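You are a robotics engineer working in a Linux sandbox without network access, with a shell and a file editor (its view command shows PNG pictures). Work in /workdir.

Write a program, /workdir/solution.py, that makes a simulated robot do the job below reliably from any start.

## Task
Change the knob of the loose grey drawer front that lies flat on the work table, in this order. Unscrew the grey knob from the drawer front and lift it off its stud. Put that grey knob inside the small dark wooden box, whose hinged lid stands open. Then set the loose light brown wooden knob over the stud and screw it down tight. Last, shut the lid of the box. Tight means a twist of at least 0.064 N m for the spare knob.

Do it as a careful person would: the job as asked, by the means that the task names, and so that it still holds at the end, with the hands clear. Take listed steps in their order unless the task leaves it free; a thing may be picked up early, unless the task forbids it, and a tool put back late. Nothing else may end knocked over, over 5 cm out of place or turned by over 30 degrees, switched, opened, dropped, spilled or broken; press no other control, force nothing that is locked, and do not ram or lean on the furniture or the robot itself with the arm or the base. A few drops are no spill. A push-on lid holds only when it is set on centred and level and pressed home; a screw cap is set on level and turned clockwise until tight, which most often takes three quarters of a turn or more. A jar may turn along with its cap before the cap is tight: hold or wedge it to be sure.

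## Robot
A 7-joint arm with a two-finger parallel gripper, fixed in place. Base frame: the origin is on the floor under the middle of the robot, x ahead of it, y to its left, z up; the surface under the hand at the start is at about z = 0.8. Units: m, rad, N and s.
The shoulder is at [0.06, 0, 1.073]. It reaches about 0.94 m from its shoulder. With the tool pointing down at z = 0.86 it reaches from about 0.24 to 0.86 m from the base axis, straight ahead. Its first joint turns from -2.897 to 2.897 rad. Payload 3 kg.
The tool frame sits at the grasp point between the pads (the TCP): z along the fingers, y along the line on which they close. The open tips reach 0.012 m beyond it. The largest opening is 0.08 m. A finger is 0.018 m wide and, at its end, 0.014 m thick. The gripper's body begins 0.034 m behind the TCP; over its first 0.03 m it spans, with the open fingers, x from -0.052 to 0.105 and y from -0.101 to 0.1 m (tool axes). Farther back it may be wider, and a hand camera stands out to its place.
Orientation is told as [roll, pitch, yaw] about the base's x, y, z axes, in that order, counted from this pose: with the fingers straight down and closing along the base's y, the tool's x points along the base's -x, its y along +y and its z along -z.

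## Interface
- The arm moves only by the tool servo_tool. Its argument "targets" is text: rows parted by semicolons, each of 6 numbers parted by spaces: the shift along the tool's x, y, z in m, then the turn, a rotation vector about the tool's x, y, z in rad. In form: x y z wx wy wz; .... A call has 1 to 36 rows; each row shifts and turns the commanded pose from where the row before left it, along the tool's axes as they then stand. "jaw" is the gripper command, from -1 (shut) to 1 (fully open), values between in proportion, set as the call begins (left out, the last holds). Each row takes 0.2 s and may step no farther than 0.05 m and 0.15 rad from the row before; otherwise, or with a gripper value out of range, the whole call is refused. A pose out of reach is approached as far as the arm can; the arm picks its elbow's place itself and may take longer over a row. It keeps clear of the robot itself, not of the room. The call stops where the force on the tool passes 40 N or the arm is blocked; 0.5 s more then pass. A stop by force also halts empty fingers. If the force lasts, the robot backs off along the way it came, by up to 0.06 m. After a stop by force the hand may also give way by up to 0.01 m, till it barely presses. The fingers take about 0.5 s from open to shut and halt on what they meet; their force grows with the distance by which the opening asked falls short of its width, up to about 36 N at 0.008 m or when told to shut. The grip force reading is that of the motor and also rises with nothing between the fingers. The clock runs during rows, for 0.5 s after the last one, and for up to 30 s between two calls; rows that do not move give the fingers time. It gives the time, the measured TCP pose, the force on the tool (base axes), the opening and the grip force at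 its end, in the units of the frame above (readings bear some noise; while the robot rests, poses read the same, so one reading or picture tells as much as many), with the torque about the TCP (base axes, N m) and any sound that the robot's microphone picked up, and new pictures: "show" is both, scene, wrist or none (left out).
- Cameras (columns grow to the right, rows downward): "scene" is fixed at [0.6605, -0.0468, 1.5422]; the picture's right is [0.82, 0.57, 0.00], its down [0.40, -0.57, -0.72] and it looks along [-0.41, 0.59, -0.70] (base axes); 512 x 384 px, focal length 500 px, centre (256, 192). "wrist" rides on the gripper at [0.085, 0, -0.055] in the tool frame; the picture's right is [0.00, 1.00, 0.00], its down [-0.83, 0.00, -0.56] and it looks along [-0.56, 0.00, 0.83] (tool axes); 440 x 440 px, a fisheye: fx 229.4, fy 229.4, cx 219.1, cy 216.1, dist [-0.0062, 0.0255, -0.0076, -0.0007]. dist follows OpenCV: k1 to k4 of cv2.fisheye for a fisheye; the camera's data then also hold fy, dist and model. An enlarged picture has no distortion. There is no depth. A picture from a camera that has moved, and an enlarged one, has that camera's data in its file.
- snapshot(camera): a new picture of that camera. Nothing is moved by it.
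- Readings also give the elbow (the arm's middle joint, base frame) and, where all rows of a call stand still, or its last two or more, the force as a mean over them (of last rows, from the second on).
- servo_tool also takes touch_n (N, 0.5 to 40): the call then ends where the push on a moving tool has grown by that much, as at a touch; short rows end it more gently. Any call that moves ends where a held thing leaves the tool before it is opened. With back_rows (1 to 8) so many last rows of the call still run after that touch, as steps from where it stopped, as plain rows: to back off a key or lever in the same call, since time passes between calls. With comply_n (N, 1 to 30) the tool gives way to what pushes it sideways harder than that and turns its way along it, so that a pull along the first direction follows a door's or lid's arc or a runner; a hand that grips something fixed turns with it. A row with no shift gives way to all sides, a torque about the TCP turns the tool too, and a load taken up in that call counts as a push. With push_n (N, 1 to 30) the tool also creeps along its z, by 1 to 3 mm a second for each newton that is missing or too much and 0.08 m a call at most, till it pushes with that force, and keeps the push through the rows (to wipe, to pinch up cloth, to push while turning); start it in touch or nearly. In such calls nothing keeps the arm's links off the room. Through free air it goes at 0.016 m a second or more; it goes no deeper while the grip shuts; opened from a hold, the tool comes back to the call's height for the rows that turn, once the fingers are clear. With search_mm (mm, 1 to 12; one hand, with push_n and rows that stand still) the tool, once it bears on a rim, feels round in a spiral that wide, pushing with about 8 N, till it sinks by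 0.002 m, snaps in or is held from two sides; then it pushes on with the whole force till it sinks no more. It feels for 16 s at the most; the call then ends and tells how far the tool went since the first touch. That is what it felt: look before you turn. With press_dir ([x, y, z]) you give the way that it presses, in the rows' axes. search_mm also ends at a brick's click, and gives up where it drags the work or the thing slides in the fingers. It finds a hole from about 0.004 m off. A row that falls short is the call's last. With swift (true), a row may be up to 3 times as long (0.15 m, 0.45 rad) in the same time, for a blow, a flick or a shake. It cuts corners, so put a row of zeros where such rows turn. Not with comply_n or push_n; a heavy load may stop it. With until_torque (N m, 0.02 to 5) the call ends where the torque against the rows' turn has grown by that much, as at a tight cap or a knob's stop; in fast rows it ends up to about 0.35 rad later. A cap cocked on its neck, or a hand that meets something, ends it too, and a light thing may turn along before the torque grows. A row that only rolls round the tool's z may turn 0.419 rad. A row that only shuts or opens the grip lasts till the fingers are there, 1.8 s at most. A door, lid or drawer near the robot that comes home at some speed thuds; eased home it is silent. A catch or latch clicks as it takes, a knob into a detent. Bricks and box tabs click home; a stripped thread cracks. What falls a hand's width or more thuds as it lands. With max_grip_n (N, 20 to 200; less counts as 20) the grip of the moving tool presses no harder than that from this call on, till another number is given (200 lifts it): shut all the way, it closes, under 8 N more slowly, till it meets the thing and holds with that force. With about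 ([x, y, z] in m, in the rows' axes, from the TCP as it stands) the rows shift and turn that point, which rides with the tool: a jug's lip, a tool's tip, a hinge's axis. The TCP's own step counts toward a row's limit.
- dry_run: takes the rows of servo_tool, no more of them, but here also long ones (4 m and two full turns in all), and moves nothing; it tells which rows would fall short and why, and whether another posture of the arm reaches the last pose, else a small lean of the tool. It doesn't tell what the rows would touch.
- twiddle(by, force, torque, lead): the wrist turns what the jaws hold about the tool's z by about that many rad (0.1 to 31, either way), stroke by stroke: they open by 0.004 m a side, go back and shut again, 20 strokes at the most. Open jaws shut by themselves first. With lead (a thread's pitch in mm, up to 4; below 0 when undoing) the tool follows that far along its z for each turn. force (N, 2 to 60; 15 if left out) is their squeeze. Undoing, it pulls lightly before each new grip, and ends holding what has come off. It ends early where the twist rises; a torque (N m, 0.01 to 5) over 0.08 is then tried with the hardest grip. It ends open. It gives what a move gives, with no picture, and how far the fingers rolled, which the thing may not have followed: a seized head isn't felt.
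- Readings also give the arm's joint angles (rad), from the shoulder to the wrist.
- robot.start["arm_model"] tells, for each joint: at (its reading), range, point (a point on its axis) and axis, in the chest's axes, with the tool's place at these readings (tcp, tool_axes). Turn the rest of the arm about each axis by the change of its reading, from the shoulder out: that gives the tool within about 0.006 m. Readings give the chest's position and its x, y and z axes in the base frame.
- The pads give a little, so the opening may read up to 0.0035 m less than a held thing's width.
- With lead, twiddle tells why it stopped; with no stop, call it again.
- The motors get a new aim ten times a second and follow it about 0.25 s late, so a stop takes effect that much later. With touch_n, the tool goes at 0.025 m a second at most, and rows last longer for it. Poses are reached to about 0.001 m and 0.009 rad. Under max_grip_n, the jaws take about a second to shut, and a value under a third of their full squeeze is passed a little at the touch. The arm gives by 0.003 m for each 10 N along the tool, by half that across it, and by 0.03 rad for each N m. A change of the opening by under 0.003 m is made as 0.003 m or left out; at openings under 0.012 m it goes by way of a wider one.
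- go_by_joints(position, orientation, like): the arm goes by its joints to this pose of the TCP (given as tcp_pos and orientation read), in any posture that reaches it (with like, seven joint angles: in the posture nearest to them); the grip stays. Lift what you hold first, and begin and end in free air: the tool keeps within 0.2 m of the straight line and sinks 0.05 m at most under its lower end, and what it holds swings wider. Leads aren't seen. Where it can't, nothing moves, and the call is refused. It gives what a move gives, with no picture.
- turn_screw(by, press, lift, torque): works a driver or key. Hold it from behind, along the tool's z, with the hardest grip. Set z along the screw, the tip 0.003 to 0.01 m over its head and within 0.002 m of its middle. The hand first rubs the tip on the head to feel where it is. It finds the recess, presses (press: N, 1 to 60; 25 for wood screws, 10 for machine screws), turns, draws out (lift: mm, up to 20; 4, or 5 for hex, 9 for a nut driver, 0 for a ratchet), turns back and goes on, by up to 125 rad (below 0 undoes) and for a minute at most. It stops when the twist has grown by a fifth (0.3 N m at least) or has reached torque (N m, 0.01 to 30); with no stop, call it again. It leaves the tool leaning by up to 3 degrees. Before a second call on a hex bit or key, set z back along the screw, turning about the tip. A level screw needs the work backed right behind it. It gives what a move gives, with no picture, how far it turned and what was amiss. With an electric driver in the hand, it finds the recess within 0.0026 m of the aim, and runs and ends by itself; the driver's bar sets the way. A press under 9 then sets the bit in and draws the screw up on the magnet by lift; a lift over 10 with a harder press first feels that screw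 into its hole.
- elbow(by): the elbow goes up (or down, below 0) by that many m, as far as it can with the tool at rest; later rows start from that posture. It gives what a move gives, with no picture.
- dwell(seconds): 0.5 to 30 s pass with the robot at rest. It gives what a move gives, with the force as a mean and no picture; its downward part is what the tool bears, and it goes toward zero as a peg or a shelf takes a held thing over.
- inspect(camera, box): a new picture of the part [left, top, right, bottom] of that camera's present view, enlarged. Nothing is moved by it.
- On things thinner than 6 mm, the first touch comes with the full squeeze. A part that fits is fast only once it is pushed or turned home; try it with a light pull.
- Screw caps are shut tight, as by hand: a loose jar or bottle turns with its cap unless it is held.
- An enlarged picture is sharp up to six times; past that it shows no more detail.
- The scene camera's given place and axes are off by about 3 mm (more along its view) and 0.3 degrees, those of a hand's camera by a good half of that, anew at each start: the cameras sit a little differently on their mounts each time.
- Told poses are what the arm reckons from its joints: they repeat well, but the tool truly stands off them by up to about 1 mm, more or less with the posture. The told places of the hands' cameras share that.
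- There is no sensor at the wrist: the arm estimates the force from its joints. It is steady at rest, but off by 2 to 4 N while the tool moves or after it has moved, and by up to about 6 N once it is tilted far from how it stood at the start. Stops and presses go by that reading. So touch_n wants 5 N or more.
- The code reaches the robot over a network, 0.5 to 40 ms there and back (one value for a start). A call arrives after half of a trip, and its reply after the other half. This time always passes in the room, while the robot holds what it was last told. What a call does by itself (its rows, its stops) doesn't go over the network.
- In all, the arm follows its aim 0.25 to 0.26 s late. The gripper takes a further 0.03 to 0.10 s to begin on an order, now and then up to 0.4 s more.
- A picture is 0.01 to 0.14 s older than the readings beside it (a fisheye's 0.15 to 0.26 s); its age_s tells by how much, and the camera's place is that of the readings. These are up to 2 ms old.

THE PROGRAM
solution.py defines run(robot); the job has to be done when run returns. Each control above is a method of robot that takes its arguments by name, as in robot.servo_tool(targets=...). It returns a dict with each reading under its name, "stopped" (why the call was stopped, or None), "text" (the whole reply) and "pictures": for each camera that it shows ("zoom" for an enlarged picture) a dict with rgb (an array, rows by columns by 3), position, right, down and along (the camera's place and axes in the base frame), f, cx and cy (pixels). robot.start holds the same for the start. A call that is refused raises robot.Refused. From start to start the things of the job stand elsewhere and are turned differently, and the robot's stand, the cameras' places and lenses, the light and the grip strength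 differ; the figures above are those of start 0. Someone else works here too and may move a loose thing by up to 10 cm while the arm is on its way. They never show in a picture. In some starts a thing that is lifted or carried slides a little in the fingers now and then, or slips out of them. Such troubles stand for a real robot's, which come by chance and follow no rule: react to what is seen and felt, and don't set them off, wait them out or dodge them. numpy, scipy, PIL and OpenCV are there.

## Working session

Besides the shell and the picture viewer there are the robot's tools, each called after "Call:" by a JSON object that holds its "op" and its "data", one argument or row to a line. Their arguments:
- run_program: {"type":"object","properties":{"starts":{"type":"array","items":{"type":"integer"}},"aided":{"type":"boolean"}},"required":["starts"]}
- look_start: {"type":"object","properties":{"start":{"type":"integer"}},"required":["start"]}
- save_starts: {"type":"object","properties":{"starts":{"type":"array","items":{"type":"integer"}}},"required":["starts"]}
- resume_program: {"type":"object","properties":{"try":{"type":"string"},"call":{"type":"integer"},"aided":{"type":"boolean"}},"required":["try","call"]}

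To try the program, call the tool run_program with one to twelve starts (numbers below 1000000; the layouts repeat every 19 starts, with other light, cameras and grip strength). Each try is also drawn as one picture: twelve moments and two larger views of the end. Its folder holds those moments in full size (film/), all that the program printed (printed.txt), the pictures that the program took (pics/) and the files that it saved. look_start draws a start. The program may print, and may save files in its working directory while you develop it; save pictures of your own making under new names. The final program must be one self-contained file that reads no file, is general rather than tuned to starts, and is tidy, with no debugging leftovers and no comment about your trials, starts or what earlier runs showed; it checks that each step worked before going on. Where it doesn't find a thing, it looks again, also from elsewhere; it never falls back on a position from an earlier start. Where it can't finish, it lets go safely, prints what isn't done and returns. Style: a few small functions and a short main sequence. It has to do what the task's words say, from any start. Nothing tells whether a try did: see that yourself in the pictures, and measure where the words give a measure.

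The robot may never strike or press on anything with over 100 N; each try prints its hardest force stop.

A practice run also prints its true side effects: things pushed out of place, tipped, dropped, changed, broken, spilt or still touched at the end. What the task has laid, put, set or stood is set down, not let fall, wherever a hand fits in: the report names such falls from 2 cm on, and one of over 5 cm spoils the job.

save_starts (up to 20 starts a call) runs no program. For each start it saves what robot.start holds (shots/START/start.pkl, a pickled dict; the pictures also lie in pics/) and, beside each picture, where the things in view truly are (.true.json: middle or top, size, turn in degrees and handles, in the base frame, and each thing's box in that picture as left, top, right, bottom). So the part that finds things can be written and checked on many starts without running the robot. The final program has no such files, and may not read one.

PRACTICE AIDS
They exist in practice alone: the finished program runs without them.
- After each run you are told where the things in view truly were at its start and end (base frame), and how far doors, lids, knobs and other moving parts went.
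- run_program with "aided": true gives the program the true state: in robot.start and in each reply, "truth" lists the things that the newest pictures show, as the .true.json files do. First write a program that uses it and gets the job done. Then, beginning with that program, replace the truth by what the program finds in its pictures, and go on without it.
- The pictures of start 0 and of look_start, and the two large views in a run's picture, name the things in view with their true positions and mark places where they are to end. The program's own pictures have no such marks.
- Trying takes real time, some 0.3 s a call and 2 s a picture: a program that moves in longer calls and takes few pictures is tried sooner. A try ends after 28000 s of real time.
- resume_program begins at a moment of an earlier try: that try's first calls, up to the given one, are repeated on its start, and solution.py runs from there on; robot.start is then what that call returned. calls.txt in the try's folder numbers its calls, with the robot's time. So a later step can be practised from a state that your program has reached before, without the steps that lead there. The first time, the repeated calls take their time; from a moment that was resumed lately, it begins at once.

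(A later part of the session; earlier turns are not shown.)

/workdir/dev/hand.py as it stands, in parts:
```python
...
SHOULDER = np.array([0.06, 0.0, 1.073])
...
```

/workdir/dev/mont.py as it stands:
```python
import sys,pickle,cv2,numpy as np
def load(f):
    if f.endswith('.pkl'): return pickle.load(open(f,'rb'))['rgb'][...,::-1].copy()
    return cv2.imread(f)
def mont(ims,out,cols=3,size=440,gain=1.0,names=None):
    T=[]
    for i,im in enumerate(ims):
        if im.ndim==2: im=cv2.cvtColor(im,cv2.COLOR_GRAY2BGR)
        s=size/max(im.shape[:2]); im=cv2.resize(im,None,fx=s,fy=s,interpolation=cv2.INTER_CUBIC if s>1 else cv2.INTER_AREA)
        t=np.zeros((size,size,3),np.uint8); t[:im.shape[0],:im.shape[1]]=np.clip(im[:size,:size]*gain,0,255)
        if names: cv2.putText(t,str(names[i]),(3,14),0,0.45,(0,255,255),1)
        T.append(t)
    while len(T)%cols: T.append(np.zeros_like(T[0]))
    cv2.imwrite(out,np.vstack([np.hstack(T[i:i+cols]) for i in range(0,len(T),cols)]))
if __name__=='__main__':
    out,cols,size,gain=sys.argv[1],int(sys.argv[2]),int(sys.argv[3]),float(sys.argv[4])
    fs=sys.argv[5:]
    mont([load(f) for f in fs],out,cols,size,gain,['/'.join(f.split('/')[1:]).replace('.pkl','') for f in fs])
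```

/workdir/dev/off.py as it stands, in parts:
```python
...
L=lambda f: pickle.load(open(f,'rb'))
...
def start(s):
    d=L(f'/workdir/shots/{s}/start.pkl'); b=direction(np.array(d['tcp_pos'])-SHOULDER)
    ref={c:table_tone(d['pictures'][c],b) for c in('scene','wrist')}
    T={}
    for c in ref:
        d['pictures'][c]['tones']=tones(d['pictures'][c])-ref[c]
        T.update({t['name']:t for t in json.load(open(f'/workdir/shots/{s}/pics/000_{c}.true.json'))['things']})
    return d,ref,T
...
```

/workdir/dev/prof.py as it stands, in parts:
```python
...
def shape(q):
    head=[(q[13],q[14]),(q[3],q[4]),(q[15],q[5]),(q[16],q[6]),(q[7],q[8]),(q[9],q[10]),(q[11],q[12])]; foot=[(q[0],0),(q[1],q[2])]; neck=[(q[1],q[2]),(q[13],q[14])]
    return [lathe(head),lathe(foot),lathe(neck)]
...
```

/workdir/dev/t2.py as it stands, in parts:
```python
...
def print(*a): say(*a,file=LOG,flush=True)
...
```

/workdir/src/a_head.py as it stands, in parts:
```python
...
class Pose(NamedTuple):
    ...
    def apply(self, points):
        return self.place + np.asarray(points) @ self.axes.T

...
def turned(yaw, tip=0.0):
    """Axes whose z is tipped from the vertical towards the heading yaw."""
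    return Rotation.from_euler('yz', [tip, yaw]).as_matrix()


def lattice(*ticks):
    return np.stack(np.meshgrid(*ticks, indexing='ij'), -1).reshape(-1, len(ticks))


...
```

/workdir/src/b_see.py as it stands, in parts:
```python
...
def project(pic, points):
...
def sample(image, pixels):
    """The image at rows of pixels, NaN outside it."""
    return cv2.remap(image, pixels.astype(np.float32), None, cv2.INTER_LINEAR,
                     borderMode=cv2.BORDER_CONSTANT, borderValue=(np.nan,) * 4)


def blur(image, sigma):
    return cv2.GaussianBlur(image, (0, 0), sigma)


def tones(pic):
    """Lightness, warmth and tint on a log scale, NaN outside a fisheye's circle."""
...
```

View /workdir/pics/m.png

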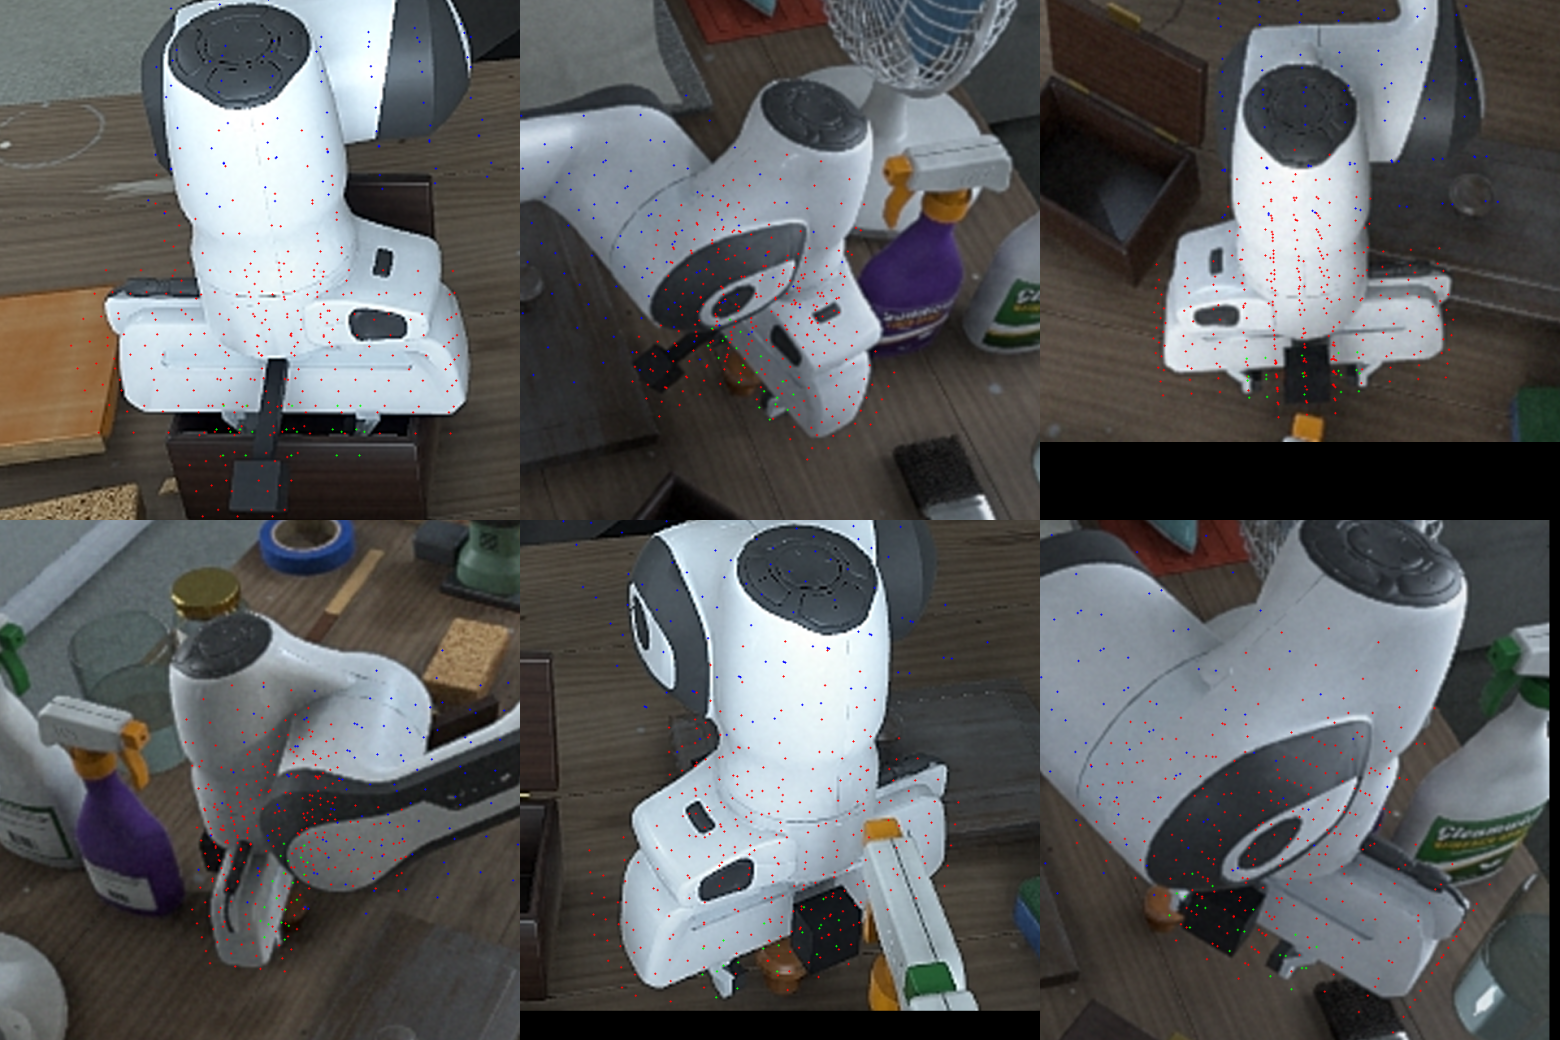

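```bash
cd /workdir && cat > dev/o10.py <<'E'
from off import *
exec(open('/workdir/src/c_plan.py').read())
def bare(pic):
    T=blur(tones(pic),.8)
    P=lattice(np.arange(-1,1,.02),np.arange(-1,1,.02),[TABLE]); P=P[(np.linalg.norm((P-SHOULDER)[:,:2],axis=1)<.85)&(np.linalg.norm((P-SHOULDER)[:,:2],axis=1)>.45)&(np.linalg.norm(P[:,:2]-C[:2],axis=1)<.35)]
    if pic.get('model')=='fisheye':
        T[int(pic['cy']+.22*pic['f']):]=np.nan
    ref=np.nanmedian(sample(T,project(pic,P[None]))[0],0); l,w,t=np.moveaxis(T-ref,2,0)
    m=((l<.5)&(abs(t)<.06)&(w>-.35)&(w<.22)).astype(np.float32); m=cv2.morphologyEx(m,cv2.MORPH_OPEN,np.ones((3,3))); m[np.isnan(l)]=np.nan
    return m
ims=[];ims2=[]
for s in(1,5,6,18):
    T=L(f'runs/010_start{s}/k0.pkl')['truth']; C=np.array(T['spare knob']['centre']); Z=[.86,.92,.97,1.01]
    g=np.arange(-.25,.25,.005); V=lattice(g+C[0],g+C[1],Z).reshape(len(g),-1,3); n=np.zeros(V.shape[:2]); f=n.copy()
    for k in 's0 w0 g1 b1 k0 k1'.split():
        p=L(f'runs/010_start{s}/{k}.pkl'); m=bare(p); r=sample(m,project(p,V)); n+=np.isfinite(r); f+=np.nan_to_num(r)
        if k in('s0','w0','b1','k0') and s in(1,6): ims2.append(np.uint8(p['rgb'][...,::-1]*np.where(np.nan_to_num(m)[...,None]>.5,[.5,1,.5],1)))
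    occ=(1-(f+.0)/(n+.3)).reshape(len(g),len(g),4)
    b=T['linen spray bottle']; Bo=Pose(np.array(b['centre']),turned(np.radians(b['yaw'])))
    for i in range(4):
        im=cv2.cvtColor(cv2.resize(np.uint8(occ[:,::-1,i].T*255),None,fx=3,fy=3,interpolation=cv2.INTER_NEAREST),cv2.COLOR_GRAY2BGR)
        px=((Bo.apply(lattice((-.05,.05),(-.026,.026),[0]))-C)[[0,1,3,2],:2]*[600,-600]+150).astype(np.int32); cv2.polylines(im,[px],1,(0,0,255)); cv2.circle(im,(150,150),61,(0,255,0)); ims.append(im)
mont(ims,'pics/m.png',4,300); mont(ims2,'pics/m2.png',4,380,1.3)
E
python3 -W ignore dev/o10.py
```

```text
(no output)
```

View /workdir/pics/m.png

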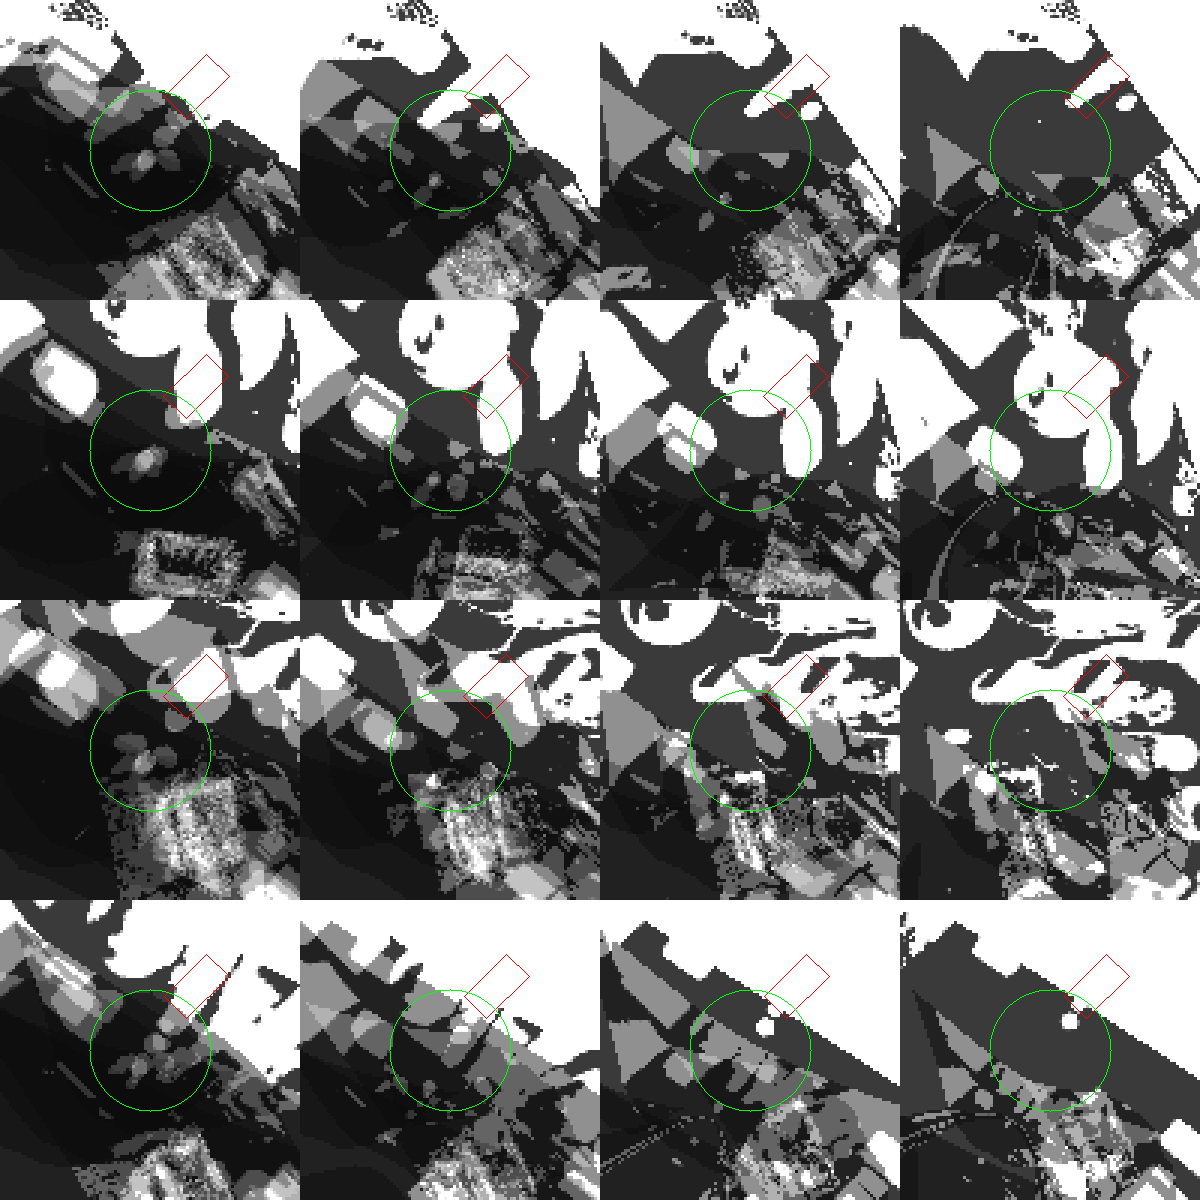

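View /workdir/pics/m2.png

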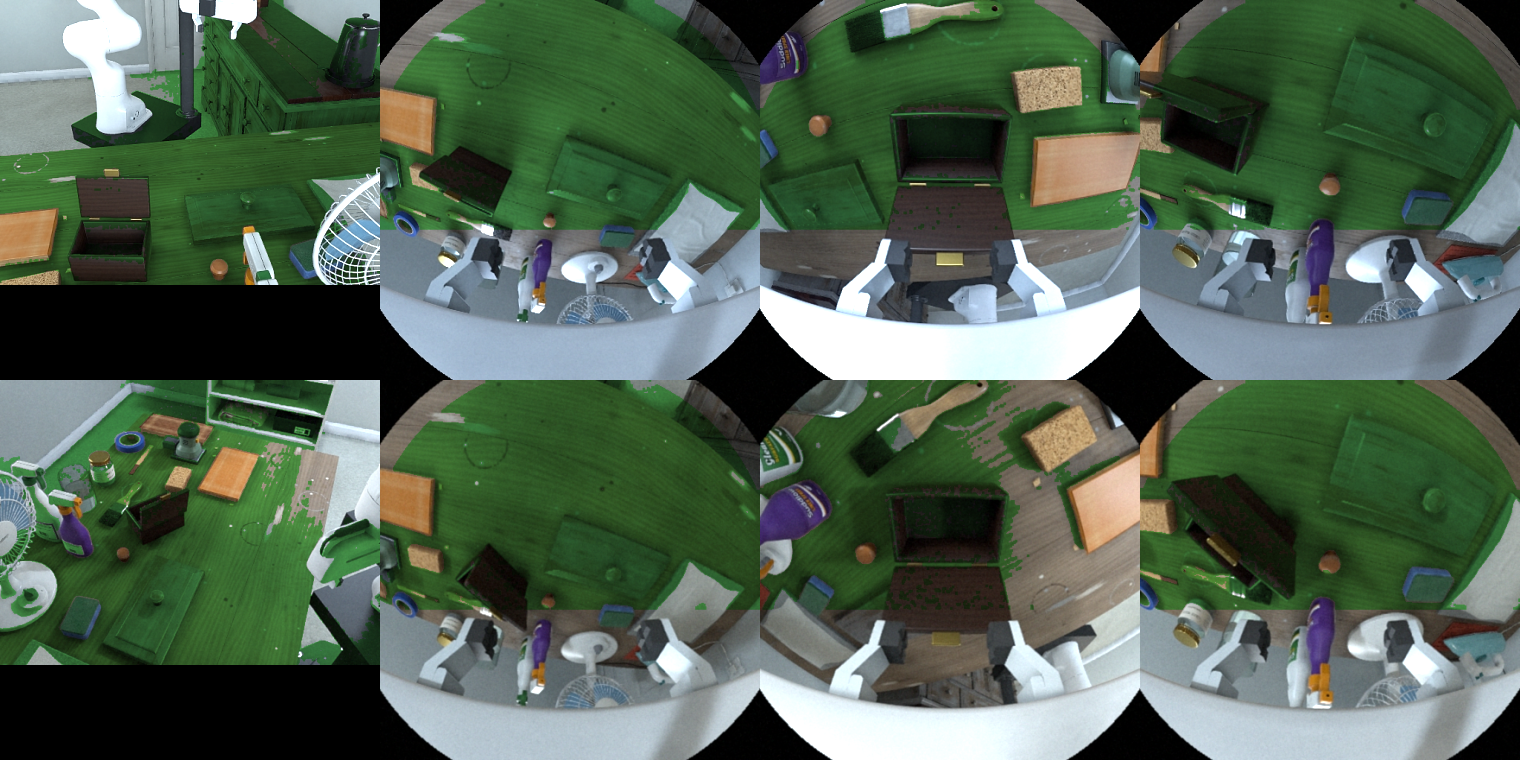

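```bash
cd /workdir && df -h /workdir | tail -1; python3 - <<'E'
import re,glob,numpy as np
out=[]
for f in glob.glob('runs/010_*/printed.txt'):
    for l in open(f):
        m=re.search(r'tcp_pos: \[(.*?)\].*orientation: \[(.*?)\].*joint angles: \[(.*?)\]',l)
        if m:
            p,o,q=[np.array(eval(x)) for x in m.groups()]
            b=np.arctan2(p[1],p[0]-.06); e=(o[2]-(b-q[6])+np.pi)%(2*np.pi)-np.pi; out.append((round(q[6],1),round(e,1)))
print(sorted(set(out)))
import pickle
d=pickle.load(open('shots/3/start.pkl','rb')); print([ (j['range']) for j in d['arm_model']['joints']] if 'joints' in d['arm_model'] else d['arm_model'])
for s in range(19):
    d=pickle.load(open(f'shots/{s}/start.pkl','rb')); print(s,d['tcp_pos'],d['orientation'],d['joint angles'][6],end='; ')
E
grep -h -o "stopped in.*" runs/*/printed.txt runs/*/log.txt | sed 's/row [0-9]*/row N/' | cut -c1-200 | sort | uniq -c; cat dev/e3.py | head -40
```

```text
/dev/vda        252G  1.7G   80G   3% /
[(np.float64(-3.6), np.float64(0.1)), (np.float64(-3.6), np.float64(0.2)), (np.float64(-3.6), np.float64(0.3)), (np.float64(-3.5), np.float64(0.3)), (np.float64(-3.4), np.float64(0.3)), (np.float64(-2.9), np.float64(0.0)), (np.float64(-2.9), np.float64(0.1)), (np.float64(-2.8), np.float64(0.1)), (np.float64(-2.7), np.float64(0.0)), (np.float64(-2.7), np.float64(0.1)), (np.float64(-2.6), np.float64(0.1)), (np.float64(-2.4), np.float64(0.1)), (np.float64(-0.1), np.float64(-0.0)), (np.float64(0.0), np.float64(0.0)), (np.float64(0.2), np.float64(-0.0)), (np.float64(0.3), np.float64(0.0))]
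{'at': [0.8484, -0.31329, 0.03386, 2.03942, 0.0103, 1.41581, 0.87808], 'range': [[-2.86234, 2.86234], [-1.72788, 1.72788], [-2.86234, 2.86234], [0.10472, 3.03687], [-2.86234, 2.86234], [-0.57596, 3.12414], [-3.64774, 2.07694]], 'point': [[0.06, 0.0, 0.0], [0.06, 0.0, 0.0], [-0.0044, -0.0731, 0.3006], [0.0454, -0.0124, 0.326], [0.2949, 0.2901, 0.348], [0.2949, 0.2901, 0.348], [0.351, 0.3579, 0.241]], 'axis': [[0.0, 0.0, 1.0], [-0.7502, 0.6612, 0.0], [-0.2038, -0.2312, 0.9513], [-0.771, 0.6367, -0.0104], [0.6303, 0.7607, -0.1549], [-0.77, 0.638, -0.0002], [-0.0001, -0.0005, -1.0]], 'slides': [False, False, False, False, False, False, False], 'tcp': [0.351, 0.3578, 0.141], 'tool_axes': [[-1.0, -0.0008, 0.0001], [-0.0008, 1.0, -0.0005], [-0.0001, -0.0005, -1.0]]}
0 [0.1661, 0.4822, 1.1745] [0.0, 0.0, -0.002] 1.353; 1 [0.0784, 0.4411, 1.173] [0.0, 0.0, 0.0] 1.415; 2 [0.4482, 0.164, 1.2159] [0.0, 0.0, 0.0] 0.38; 3 [0.3512, 0.3578, 1.2139] [0.0, 0.0, 0.0] 0.878; 4 [0.1221, 0.4699, 1.2166] [0.0, 0.0, 0.0] 1.407; 5 [0.1645, 0.4507, 1.2091] [0.002, 0.0, -0.002] 1.337; 6 [-0.0175, 0.3945, 1.1759] [0.0, 0.0, 0.0] 1.52; 7 [0.4988, -0.0891, 1.1666] [0.0, 0.002, 0.0] -0.188; 8 [0.1568, 0.4256, 1.1889] [-0.002, 0.0, -0.003] 1.339; 9 [0.4745, 0.0698, 1.1596] [0.0, 0.0, 0.0] 0.157; 10 [0.4786, 0.1394, 1.1925] [0.0, 0.0, 0.0] 0.311; 11 [0.046, 0.5363, 1.167] [0.0, 0.0, 0.0] 1.576; 12 [0.1121, 0.3566, 1.2211] [-0.002, -0.002, -0.002] 1.363; 13 [0.3006, 0.3807, 1.1185] [0.0, -0.002, 0.0] 1.03; 14 [0.378, 0.0728, 1.1482] [0.002, -0.002, -0.002] 0.239; 15 [0.3478, 0.3712, 1.157] [0.0, 0.0, 0.0] 0.908; 16 [0.3692, 0.3152, 1.1511] [0.0, -0.002, 0.0] 0.791; 17 [0.1079, 0.5191, 1.1389] [0.0, 0.0, 0.0] 1.463; 18 [0.282, 0.3973, 1.1435] [0.0, 0.0, 0.0] 1.061;      14 stopped in row N: the force on the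 tool changed by as much as was asked; the commanded pose now lies on the row's line, as far along as the tool got
      1 stopped in row N: the force on the tool passed its limit at 40 N (the readings are from after the stop); the commanded pose is now the measured one
      1 stopped in row N: the force on the tool passed its limit at 52 N (the readings are from after the stop); the commanded pose is now the measured one
      1 stopped in row N: the held thing left the tool; the commanded pose is now the measured one
      1 stopped in row N: the torque g
      4 stopped in row N: the torque grew by the amount asked; the commanded pose is now the measured one
def tr(a):
    r=a.robot.snapshot(camera='wrist')
    for n in ('wooden knob','spare drawer front'):
        t=thing(r,n)
        if t: print('   T',n,t['centre'],t['yaw'],t['tilt'])
    return r
def run(robot):
    a=Arm(robot)
    Z=np.zeros(6)
    for i in range(24):
        a.servo([Z]*2,jaw=-1,max_grip_n=20)
        r0=a.servo([[0,0,0,0,0,-0.393]]*8+[Z]*3)
        r1=a.servo([[0,0,-.003,0,0,0]]*2+[Z]*3)
        r=tr(a)
        k=thing(r,'wooden knob'); d=thing(r,'spare drawer front')
        if d['centre'][2]<0.8205: break
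        a.servo([[0,0,.002825,0,0,0]]*2+[Z]*1)
        a.servo([Z]*2,jaw=0.25)
        a.servo([[0,0,0,0,0,0.393]]*8)
    a.servo([[0,0,-.004,0,0,0]]*5+[Z]*3)
    K=np.array(d['centre'])+[0,0,.015]
    r=a.snap('w7'); a.zoom('w7z',r['pictures']['wrist'],'wrist',K+[0,0,.0],80)
    r=a.snap('s','scene')
    a.zoom('s_knob2',r['pictures']['scene'],'scene',K,30)
    tr(a)
```

```bash
cd /workdir; ls; ls src dev runs; cat src/a_head.py
```

```text
dev
pics
runs
shots
solution.py
src
start0
summ.py
dev:
base.py
col.py
e1.py
e2.py
e3.py
e4.py
e5.py
e6.py
e7.py
e8.py
hand.py
hm.py
meas.py
mont.py
ms.py
o1.py
o10.py
o2.py
o3.py
o4.py
o5.py
o6.py
o7.py
o8.py
o9.py
off.py
prof.py
q1.py
reach.py
see0.py
short.py
t1.py
t2.py

runs:
002_start0
003_start0
004_start0
005_start0
006_start0
007_start0
008_start0
009_start0
010_start1
010_start18
010_start5
010_start6
011_start0
012_start0

src:
a_head.py
b_see.py
c_plan.py
"""Swap the knob of a loose drawer front, stow the old knob in a box and shut the box."""
from typing import NamedTuple

import cv2
import numpy as np
from scipy import ndimage
from scipy.spatial.transform import Rotation

UP = np.array([0.0, 0.0, 1.0])
SHOULDER = np.array([0.06, 0.0, 1.073])
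TABLE = 0.8
PANEL = TABLE + 0.027       # top of the drawer front
STUD_TIP = TABLE + 0.039
RIM = 0.075                 # height of the box without its lid
LID_OPEN = np.radians(100)
STEM = 0.026                # from a knob's foot to the middle of its head
PITCH = 0.0007 / (2 * np.pi)


class Trouble(Exception):
    """A step cannot be finished."""


# Geometry

class Pose(NamedTuple):
    place: np.ndarray
    axes: np.ndarray = np.eye(3)

    def apply(self, points):
        return self.place + np.asarray(points) @ self.axes.T

    def local(self, points):
        return (points - self.place) @ self.axes

    def nudged(self, step):
        """Shifted by step[:3] and turned by step[3:], both in base axes."""
        return Pose(self.place + step[:3], Rotation.from_rotvec(step[3:]).as_matrix() @ self.axes)


def unit(vector):
    return vector / np.linalg.norm(vector)


def heading(angle):
    return np.array([np.cos(angle), np.sin(angle), 0.0])


def direction(vector):
    return np.arctan2(vector[1], vector[0])


def wrap(angle, about=0.0):
    return (angle - about + np.pi) % (2 * np.pi) - np.pi + about


def turned(yaw, tip=0.0):
    """Axes whose z is tipped from the vertical towards the heading yaw."""
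    return Rotation.from_euler('yz', [tip, yaw]).as_matrix()


def lattice(*ticks):
    return np.stack(np.meshgrid(*ticks, indexing='ij'), -1).reshape(-1, len(ticks))


def lathe(*profile):
    """Points on a turned part, from (radius, height) pairs in mm."""
    return np.array([r * heading(a) + h * UP for r, h in profile
                     for a in np.arange(36) * np.pi / 18]) / 1000


def on_lid(points, angle):
    """Box coordinates of points given from the hinge of a lid that is open by angle."""
    return Pose(np.array([-0.051, 0, RIM]), turned(0, -angle)).apply(points)


def box_shape(angle):
    return [lattice((-0.049, 0.049), (-0.074, 0.074), (0, RIM - 0.003)),
            on_lid(lattice((0, 0.1), (-0.074, 0.074), (0.001, 0.012)), angle),
            on_lid(lattice((0.1, 0.115), (-0.015, 0.015), (0.005, 0.008)), angle)]


# A shape is a list of convex parts. A knob's origin is the middle of its head,
# and the box's x points from its hinge to its front.
KNOB = [part - STEM * UP for part in (
    lathe((11.5, 0), (8.1, 9.5)), lathe((8.1, 9.5), (9, 14.5)),
    lathe((9, 14.5), (17.5, 21.2), (18.2, 26.4), (18, 28.9), (15.2, 32.2), (13.7, 33.3), (5, 35)))]
FRONT = [lattice((-0.142, 0.142), (-0.075, 0.075), (0, 0.018))]
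STUD = [lathe((2, 0))]
OPEN_BOX, SHUT_BOX = box_shape(LID_OPEN), box_shape(0)

# How things differ from the table in lightness, warmth and tint.
GREY, DARK, BROWN = np.array([[0, -0.2, 0], [-0.7, 0, 0], [0, 0.35, 0]])
```

```bash
cd /workdir; cat src/b_see.py; cat src/c_plan.py
```

```text
# Seeing

def camera_axes(pic):
    return np.array([pic['right'], pic['down'], pic['along']])


def project(pic, points):
    seen = (points - pic['position']) @ camera_axes(pic).T
    if pic.get('model') == 'fisheye':
        aside = np.linalg.norm(seen[..., :2], axis=-1) + 1e-12
        angle = np.arctan2(aside, seen[..., 2])
        scale = angle * np.polyval([*pic['dist'][::-1], 1], angle ** 2) / aside
    else:
        scale = 1 / np.maximum(seen[..., 2], 1e-6)
    focal = pic['f'], pic.get('fy', pic['f'])
    return seen[..., :2] * scale[..., None] * focal + (pic['cx'], pic['cy'])


def rays(view, pixels):
    flat = (pixels - (view['cx'], view['cy'])) / view['f']
    return flat @ camera_axes(view)[:2] + view['along']


def sample(image, pixels):
    """The image at rows of pixels, NaN outside it."""
    return cv2.remap(image, pixels.astype(np.float32), None, cv2.INTER_LINEAR,
                     borderMode=cv2.BORDER_CONSTANT, borderValue=(np.nan,) * 4)


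def blur(image, sigma):
    return cv2.GaussianBlur(image, (0, 0), sigma)


def tones(pic):
    """Lightness, warmth and tint on a log scale, NaN outside a fisheye's circle."""
    mix = np.float32([[1 / 3, 1 / 3, 1 / 3], [1, 0, -1], [0.5, -1, 0.5]])
    image = np.log(pic['rgb'].astype(np.float32) + 8) @ mix.T
    if pic.get('model') == 'fisheye':
        v, u = np.indices(image.shape[:2])
        image[np.hypot(u - pic['cx'], v - pic['cy']) > 1.04 * pic['f']] = np.nan
    return image


def crop(pic, centre, radius, grain):
    """An undistorted view of all within radius of centre, with pixels of the size grain."""
    along, half = unit(centre - pic['position']), int(radius / grain)
    right = unit(np.cross(pic['down'], along))
    view = dict(position=pic['position'], right=right, down=np.cross(along, right), along=along,
                f=np.linalg.norm(centre - pic['position']) / grain, cx=half, cy=half)
    pixels = np.indices((2 * half + 1,) * 2).T
    source = blur(pic['tones'], max(0.5, 0.5 * pic['f'] / view['f']))
    view['tones'] = sample(source, project(pic, pic['position'] + rays(view, pixels)))
    return view


def silhouette(view, shape, pose):
    mask = np.zeros(view['tones'].shape[:2], np.uint8)
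    for part in shape:
        corners = np.int32(16 * project(view, pose.apply(part)).clip(-1e4, 1e4))
        cv2.fillConvexPoly(mask, cv2.convexHull(corners), 1, shift=4)
    return mask.astype(np.float32)


def edge_field(image):
    """Edge directions as doubled angles, scaled by the squared slope."""
    image = np.atleast_3d(blur(image, 0.7))
    dy, dx = np.nan_to_num(np.gradient(image, axis=(0, 1)))
    return np.dstack([(dx * dx - dy * dy).sum(2), (2 * dx * dy).sum(2)])


def evidence(view, colour):
    """Per pixel, how well it has the colour and which way an edge runs through it."""
    field = edge_field(view['tones'])
    field /= np.linalg.norm(field, axis=2, keepdims=True) + 0.02 ** 2
    against = view['tones'] - np.nanmedian(view['tones'], (0, 1))
    likeness = np.nan_to_num(against @ colour / (colour @ colour)).clip(-0.4, 1)
    return np.dstack([likeness, field]).astype(np.float32)


def template(mask):
    """Weights that score evidence as 1 for a thing of this silhouette and as 0 for none."""
    band = cv2.dilate(mask, np.ones((9, 9))) - mask
    field = edge_field(mask)
    return np.dstack([mask / mask.sum() - band / band.sum(),
                      field / np.linalg.norm(field, axis=2).sum()]) / 2


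def extent(shape):
    """The middle of a shape and the radius that holds it."""
    points = np.vstack(shape)
    middle = (points.min(0) + points.max(0)) / 2
    return middle, np.linalg.norm(points - middle, axis=1).max()


def outline(view, shape, pose):
    """Points on the shape that form its outline in a view, and the outline's normals."""
    hulls, points, normals = [], [], []
    for part in map(pose.apply, shape):
        pixels = project(view, part)
        ring = cv2.convexHull(pixels.astype(np.float32), returnPoints=False)[:, 0]
        ring = np.r_[ring, ring[0]]
        sides = np.diff(pixels[ring], axis=0)
        run = np.r_[0, np.linalg.norm(sides, axis=1).cumsum()]
        outward = sides[:, ::-1] * (1, -1) / np.diff(run)[:, None]
        hulls.append((outward, (outward * pixels[ring[1:]]).sum(1)))
        stops = np.arange(1, run[-1], 3)
        points.append(np.stack([np.interp(stops, run, axis) for axis in part[ring].T], 1))
        normals.append(outward[np.searchsorted(run, stops) - 1])
    points, normals = np.vstack(points), np.vstack(normals)
    covering = sum((project(view, points) @ n.T - offsets).max(1) < 0.5 for n, offsets in hulls)
    return points[covering == 1], normals[covering == 1]


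def edge_votes(view, shape, pose, steps):
    """A function that rates mixes of the steps by how well they lay the outline on edges."""
    points, normals = outline(view, shape, pose)
    pixels = project(view, points)
    moved = [project(view, pose.nudged(step / 100).apply(pose.local(points))) for step in steps]
    gain = 100 * ((np.array(moved) - pixels) * normals).sum(2)
    reach = int(np.abs(gain).max()) + 4
    across = np.arange(-reach, reach + 0.1, 0.5)
    lines = sample(view['tones'], pixels[:, None] + across[:, None] * normals[:, None])
    slopes = np.nan_to_num(lines[:, 4:] - lines[:, :-4]) * np.float32([1, 2, 2])
    strength = np.linalg.norm(cv2.blur(slopes, (1, 3)), axis=2)
    strength /= cv2.dilate(strength, np.ones((1, 17))) + 0.08

    def rate(mixes):
        index = np.rint(2 * (mixes @ gain + reach) - 2).astype(int).clip(0, strength.shape[1] - 1)
        return strength[np.arange(len(points)), index].mean(1)
    return rate


def refine(pic, shape, pose, steps, detail=90):
    """Fit the outline to the picture's edges, moving the pose by up to each of the steps."""
    middle, radius = extent(shape)
    steps, rng = np.array(steps), np.random.default_rng(0)
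    view = crop(pic, pose.apply(middle), 1.2 * radius + np.abs(steps[:, :3]).max(), radius / detail)
    for scale in (1, 0.4, 0.15):
        rate = edge_votes(view, shape, pose, steps * scale)
        best = rng.uniform(-1, 1, (3000, len(steps)))
        for _ in range(6):
            best = best[np.argsort(-rate(best))[:30]]
            best = np.vstack([best, (best + best.std(0) * rng.normal(0, 0.5, (20, *best.shape)))
                              .reshape(-1, len(steps)).clip(-1, 1)])
        pose = pose.nudged(scale * best[0] @ steps)
    return pose


def sliding(shift, turn=0.0):
    """Steps for a thing that stays level."""
    return np.diag([shift, shift, 0, 0, 0, turn])[[0, 1, 5] if turn else [0, 1]]


def agreement(pic, shape, colour, pose):
    middle, radius = extent(shape)
    view = crop(pic, pose.apply(middle), 1.4 * radius, radius / 30)
    return float((evidence(view, colour) * template(silhouette(view, shape, pose))).sum())


def candidates(pic, shape, colour, stances, spots, cell=0.05):
    """For each spot, the best match within cell of it among the stances: (score, pose)."""
    middle, radius = extent(shape)
    grain = max(radius / 30, 0.0012)
    margin = int(1.3 * cell / grain)
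    for spot in spots:
        centre = spot + stances[0].apply(middle * UP)
        if np.isnan(sample(pic['tones'], project(pic, centre[None, None]))).any():
            continue
        view = crop(pic, centre, 1.4 * radius + 1.3 * cell, grain)
        seen = evidence(view, colour)
        if (seen[..., 0] > 0.5).sum() < 0.5 * (radius / grain) ** 2:
            continue
        matches = []
        for stance in stances:
            pose = Pose(stance.place + spot, stance.axes)
            weights = template(silhouette(view, shape, pose)[margin:-margin, margin:-margin])
            _, score, _, corner = cv2.minMaxLoc(cv2.matchTemplate(seen, weights, cv2.TM_CCORR))
            start = pose.apply(middle)
            ray = rays(view, project(view, start) + corner - margin)
            end = view['position'] + ray * (start - view['position'])[2] / ray[2]
            matches.append((score, Pose(pose.place + end - start, pose.axes)))
        yield max(matches, key=lambda match: match[0])


# Keeping clear

def block(low, high):
    """Points on the faces of a block."""
    points = lattice(*(np.linspace(a, b, int((b - a) / 0.022) + 2) for a, b in zip(low, high)))
    return points[((points == low) | (points == high)).any(1)]


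# In tool axes: the gripper's body, the bracket behind it, the camera and the flange.
HAND = np.vstack([block((-0.03, -0.102, -0.105), (0.03, 0.102, -0.034)),
                  block((-0.052, -0.02, -0.1), (-0.03, 0.02, -0.034)),
                  block((0.03, -0.018, -0.1), (0.105, 0.018, -0.04)),
                  lathe((46, -125), (46, -150), (46, -175), (46, -200))[::3]])
FINGERS = lattice((-0.009, 0.009), (-0.042, -0.028, 0, 0.028, 0.042), (-0.012, 0.012))
# About the wrist joint, in axes pointing out to the flange, sideways and along the tool.
WRIST = np.array([(x + 0.052 * np.cos(a), y, 0.052 * np.sin(a) + min(x, 0) / 2)
                  for x, y, a in lattice((-0.1, -0.05, 0, 0.04), np.linspace(-0.13, 0.05, 7),
                                         np.linspace(0.3, 2.8, 4))])


def attitude(yaw, tip=(0, 0)):
    """Tool axes: fingers down, camera opposite the heading yaw, then tipped by a rotation."""
    return Rotation.from_rotvec([*tip, 0]).as_matrix() @ turned(yaw, np.pi)


def yaw_and_tip(axes):
    tip = np.cross(axes[:, 2], UP) / np.sinc(np.arccos(min(-axes[2, 2], 1)) / np.pi)
    return direction(-Rotation.from_rotvec(-tip).apply(axes[:, 0])), tip[:2]


def easy_yaw(place):
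    """The yaw that leaves the last joint in the middle of its range."""
    return direction(place - SHOULDER) + 0.87


def wrist(tool):
    along = tool.axes[:, 2]
    flange = tool.place - 0.207 * along
    side = unit(np.cross(along, flange - SHOULDER))
    out = np.cross(side, along)
    return Pose(flange - 0.088 * out, np.array([out, side, along]).T)


def gaps(points, part):
    """Distances of points from the block that has the eight corners of part."""
    edges = part[[4, 2, 1]] - part[0]
    sizes = np.linalg.norm(edges, axis=1)
    beyond = np.abs((points - part.mean(0)) @ edges.T / sizes) - sizes / 2
    return np.linalg.norm(beyond.clip(0), axis=1) + beyond.max(1).clip(None, 0)
```

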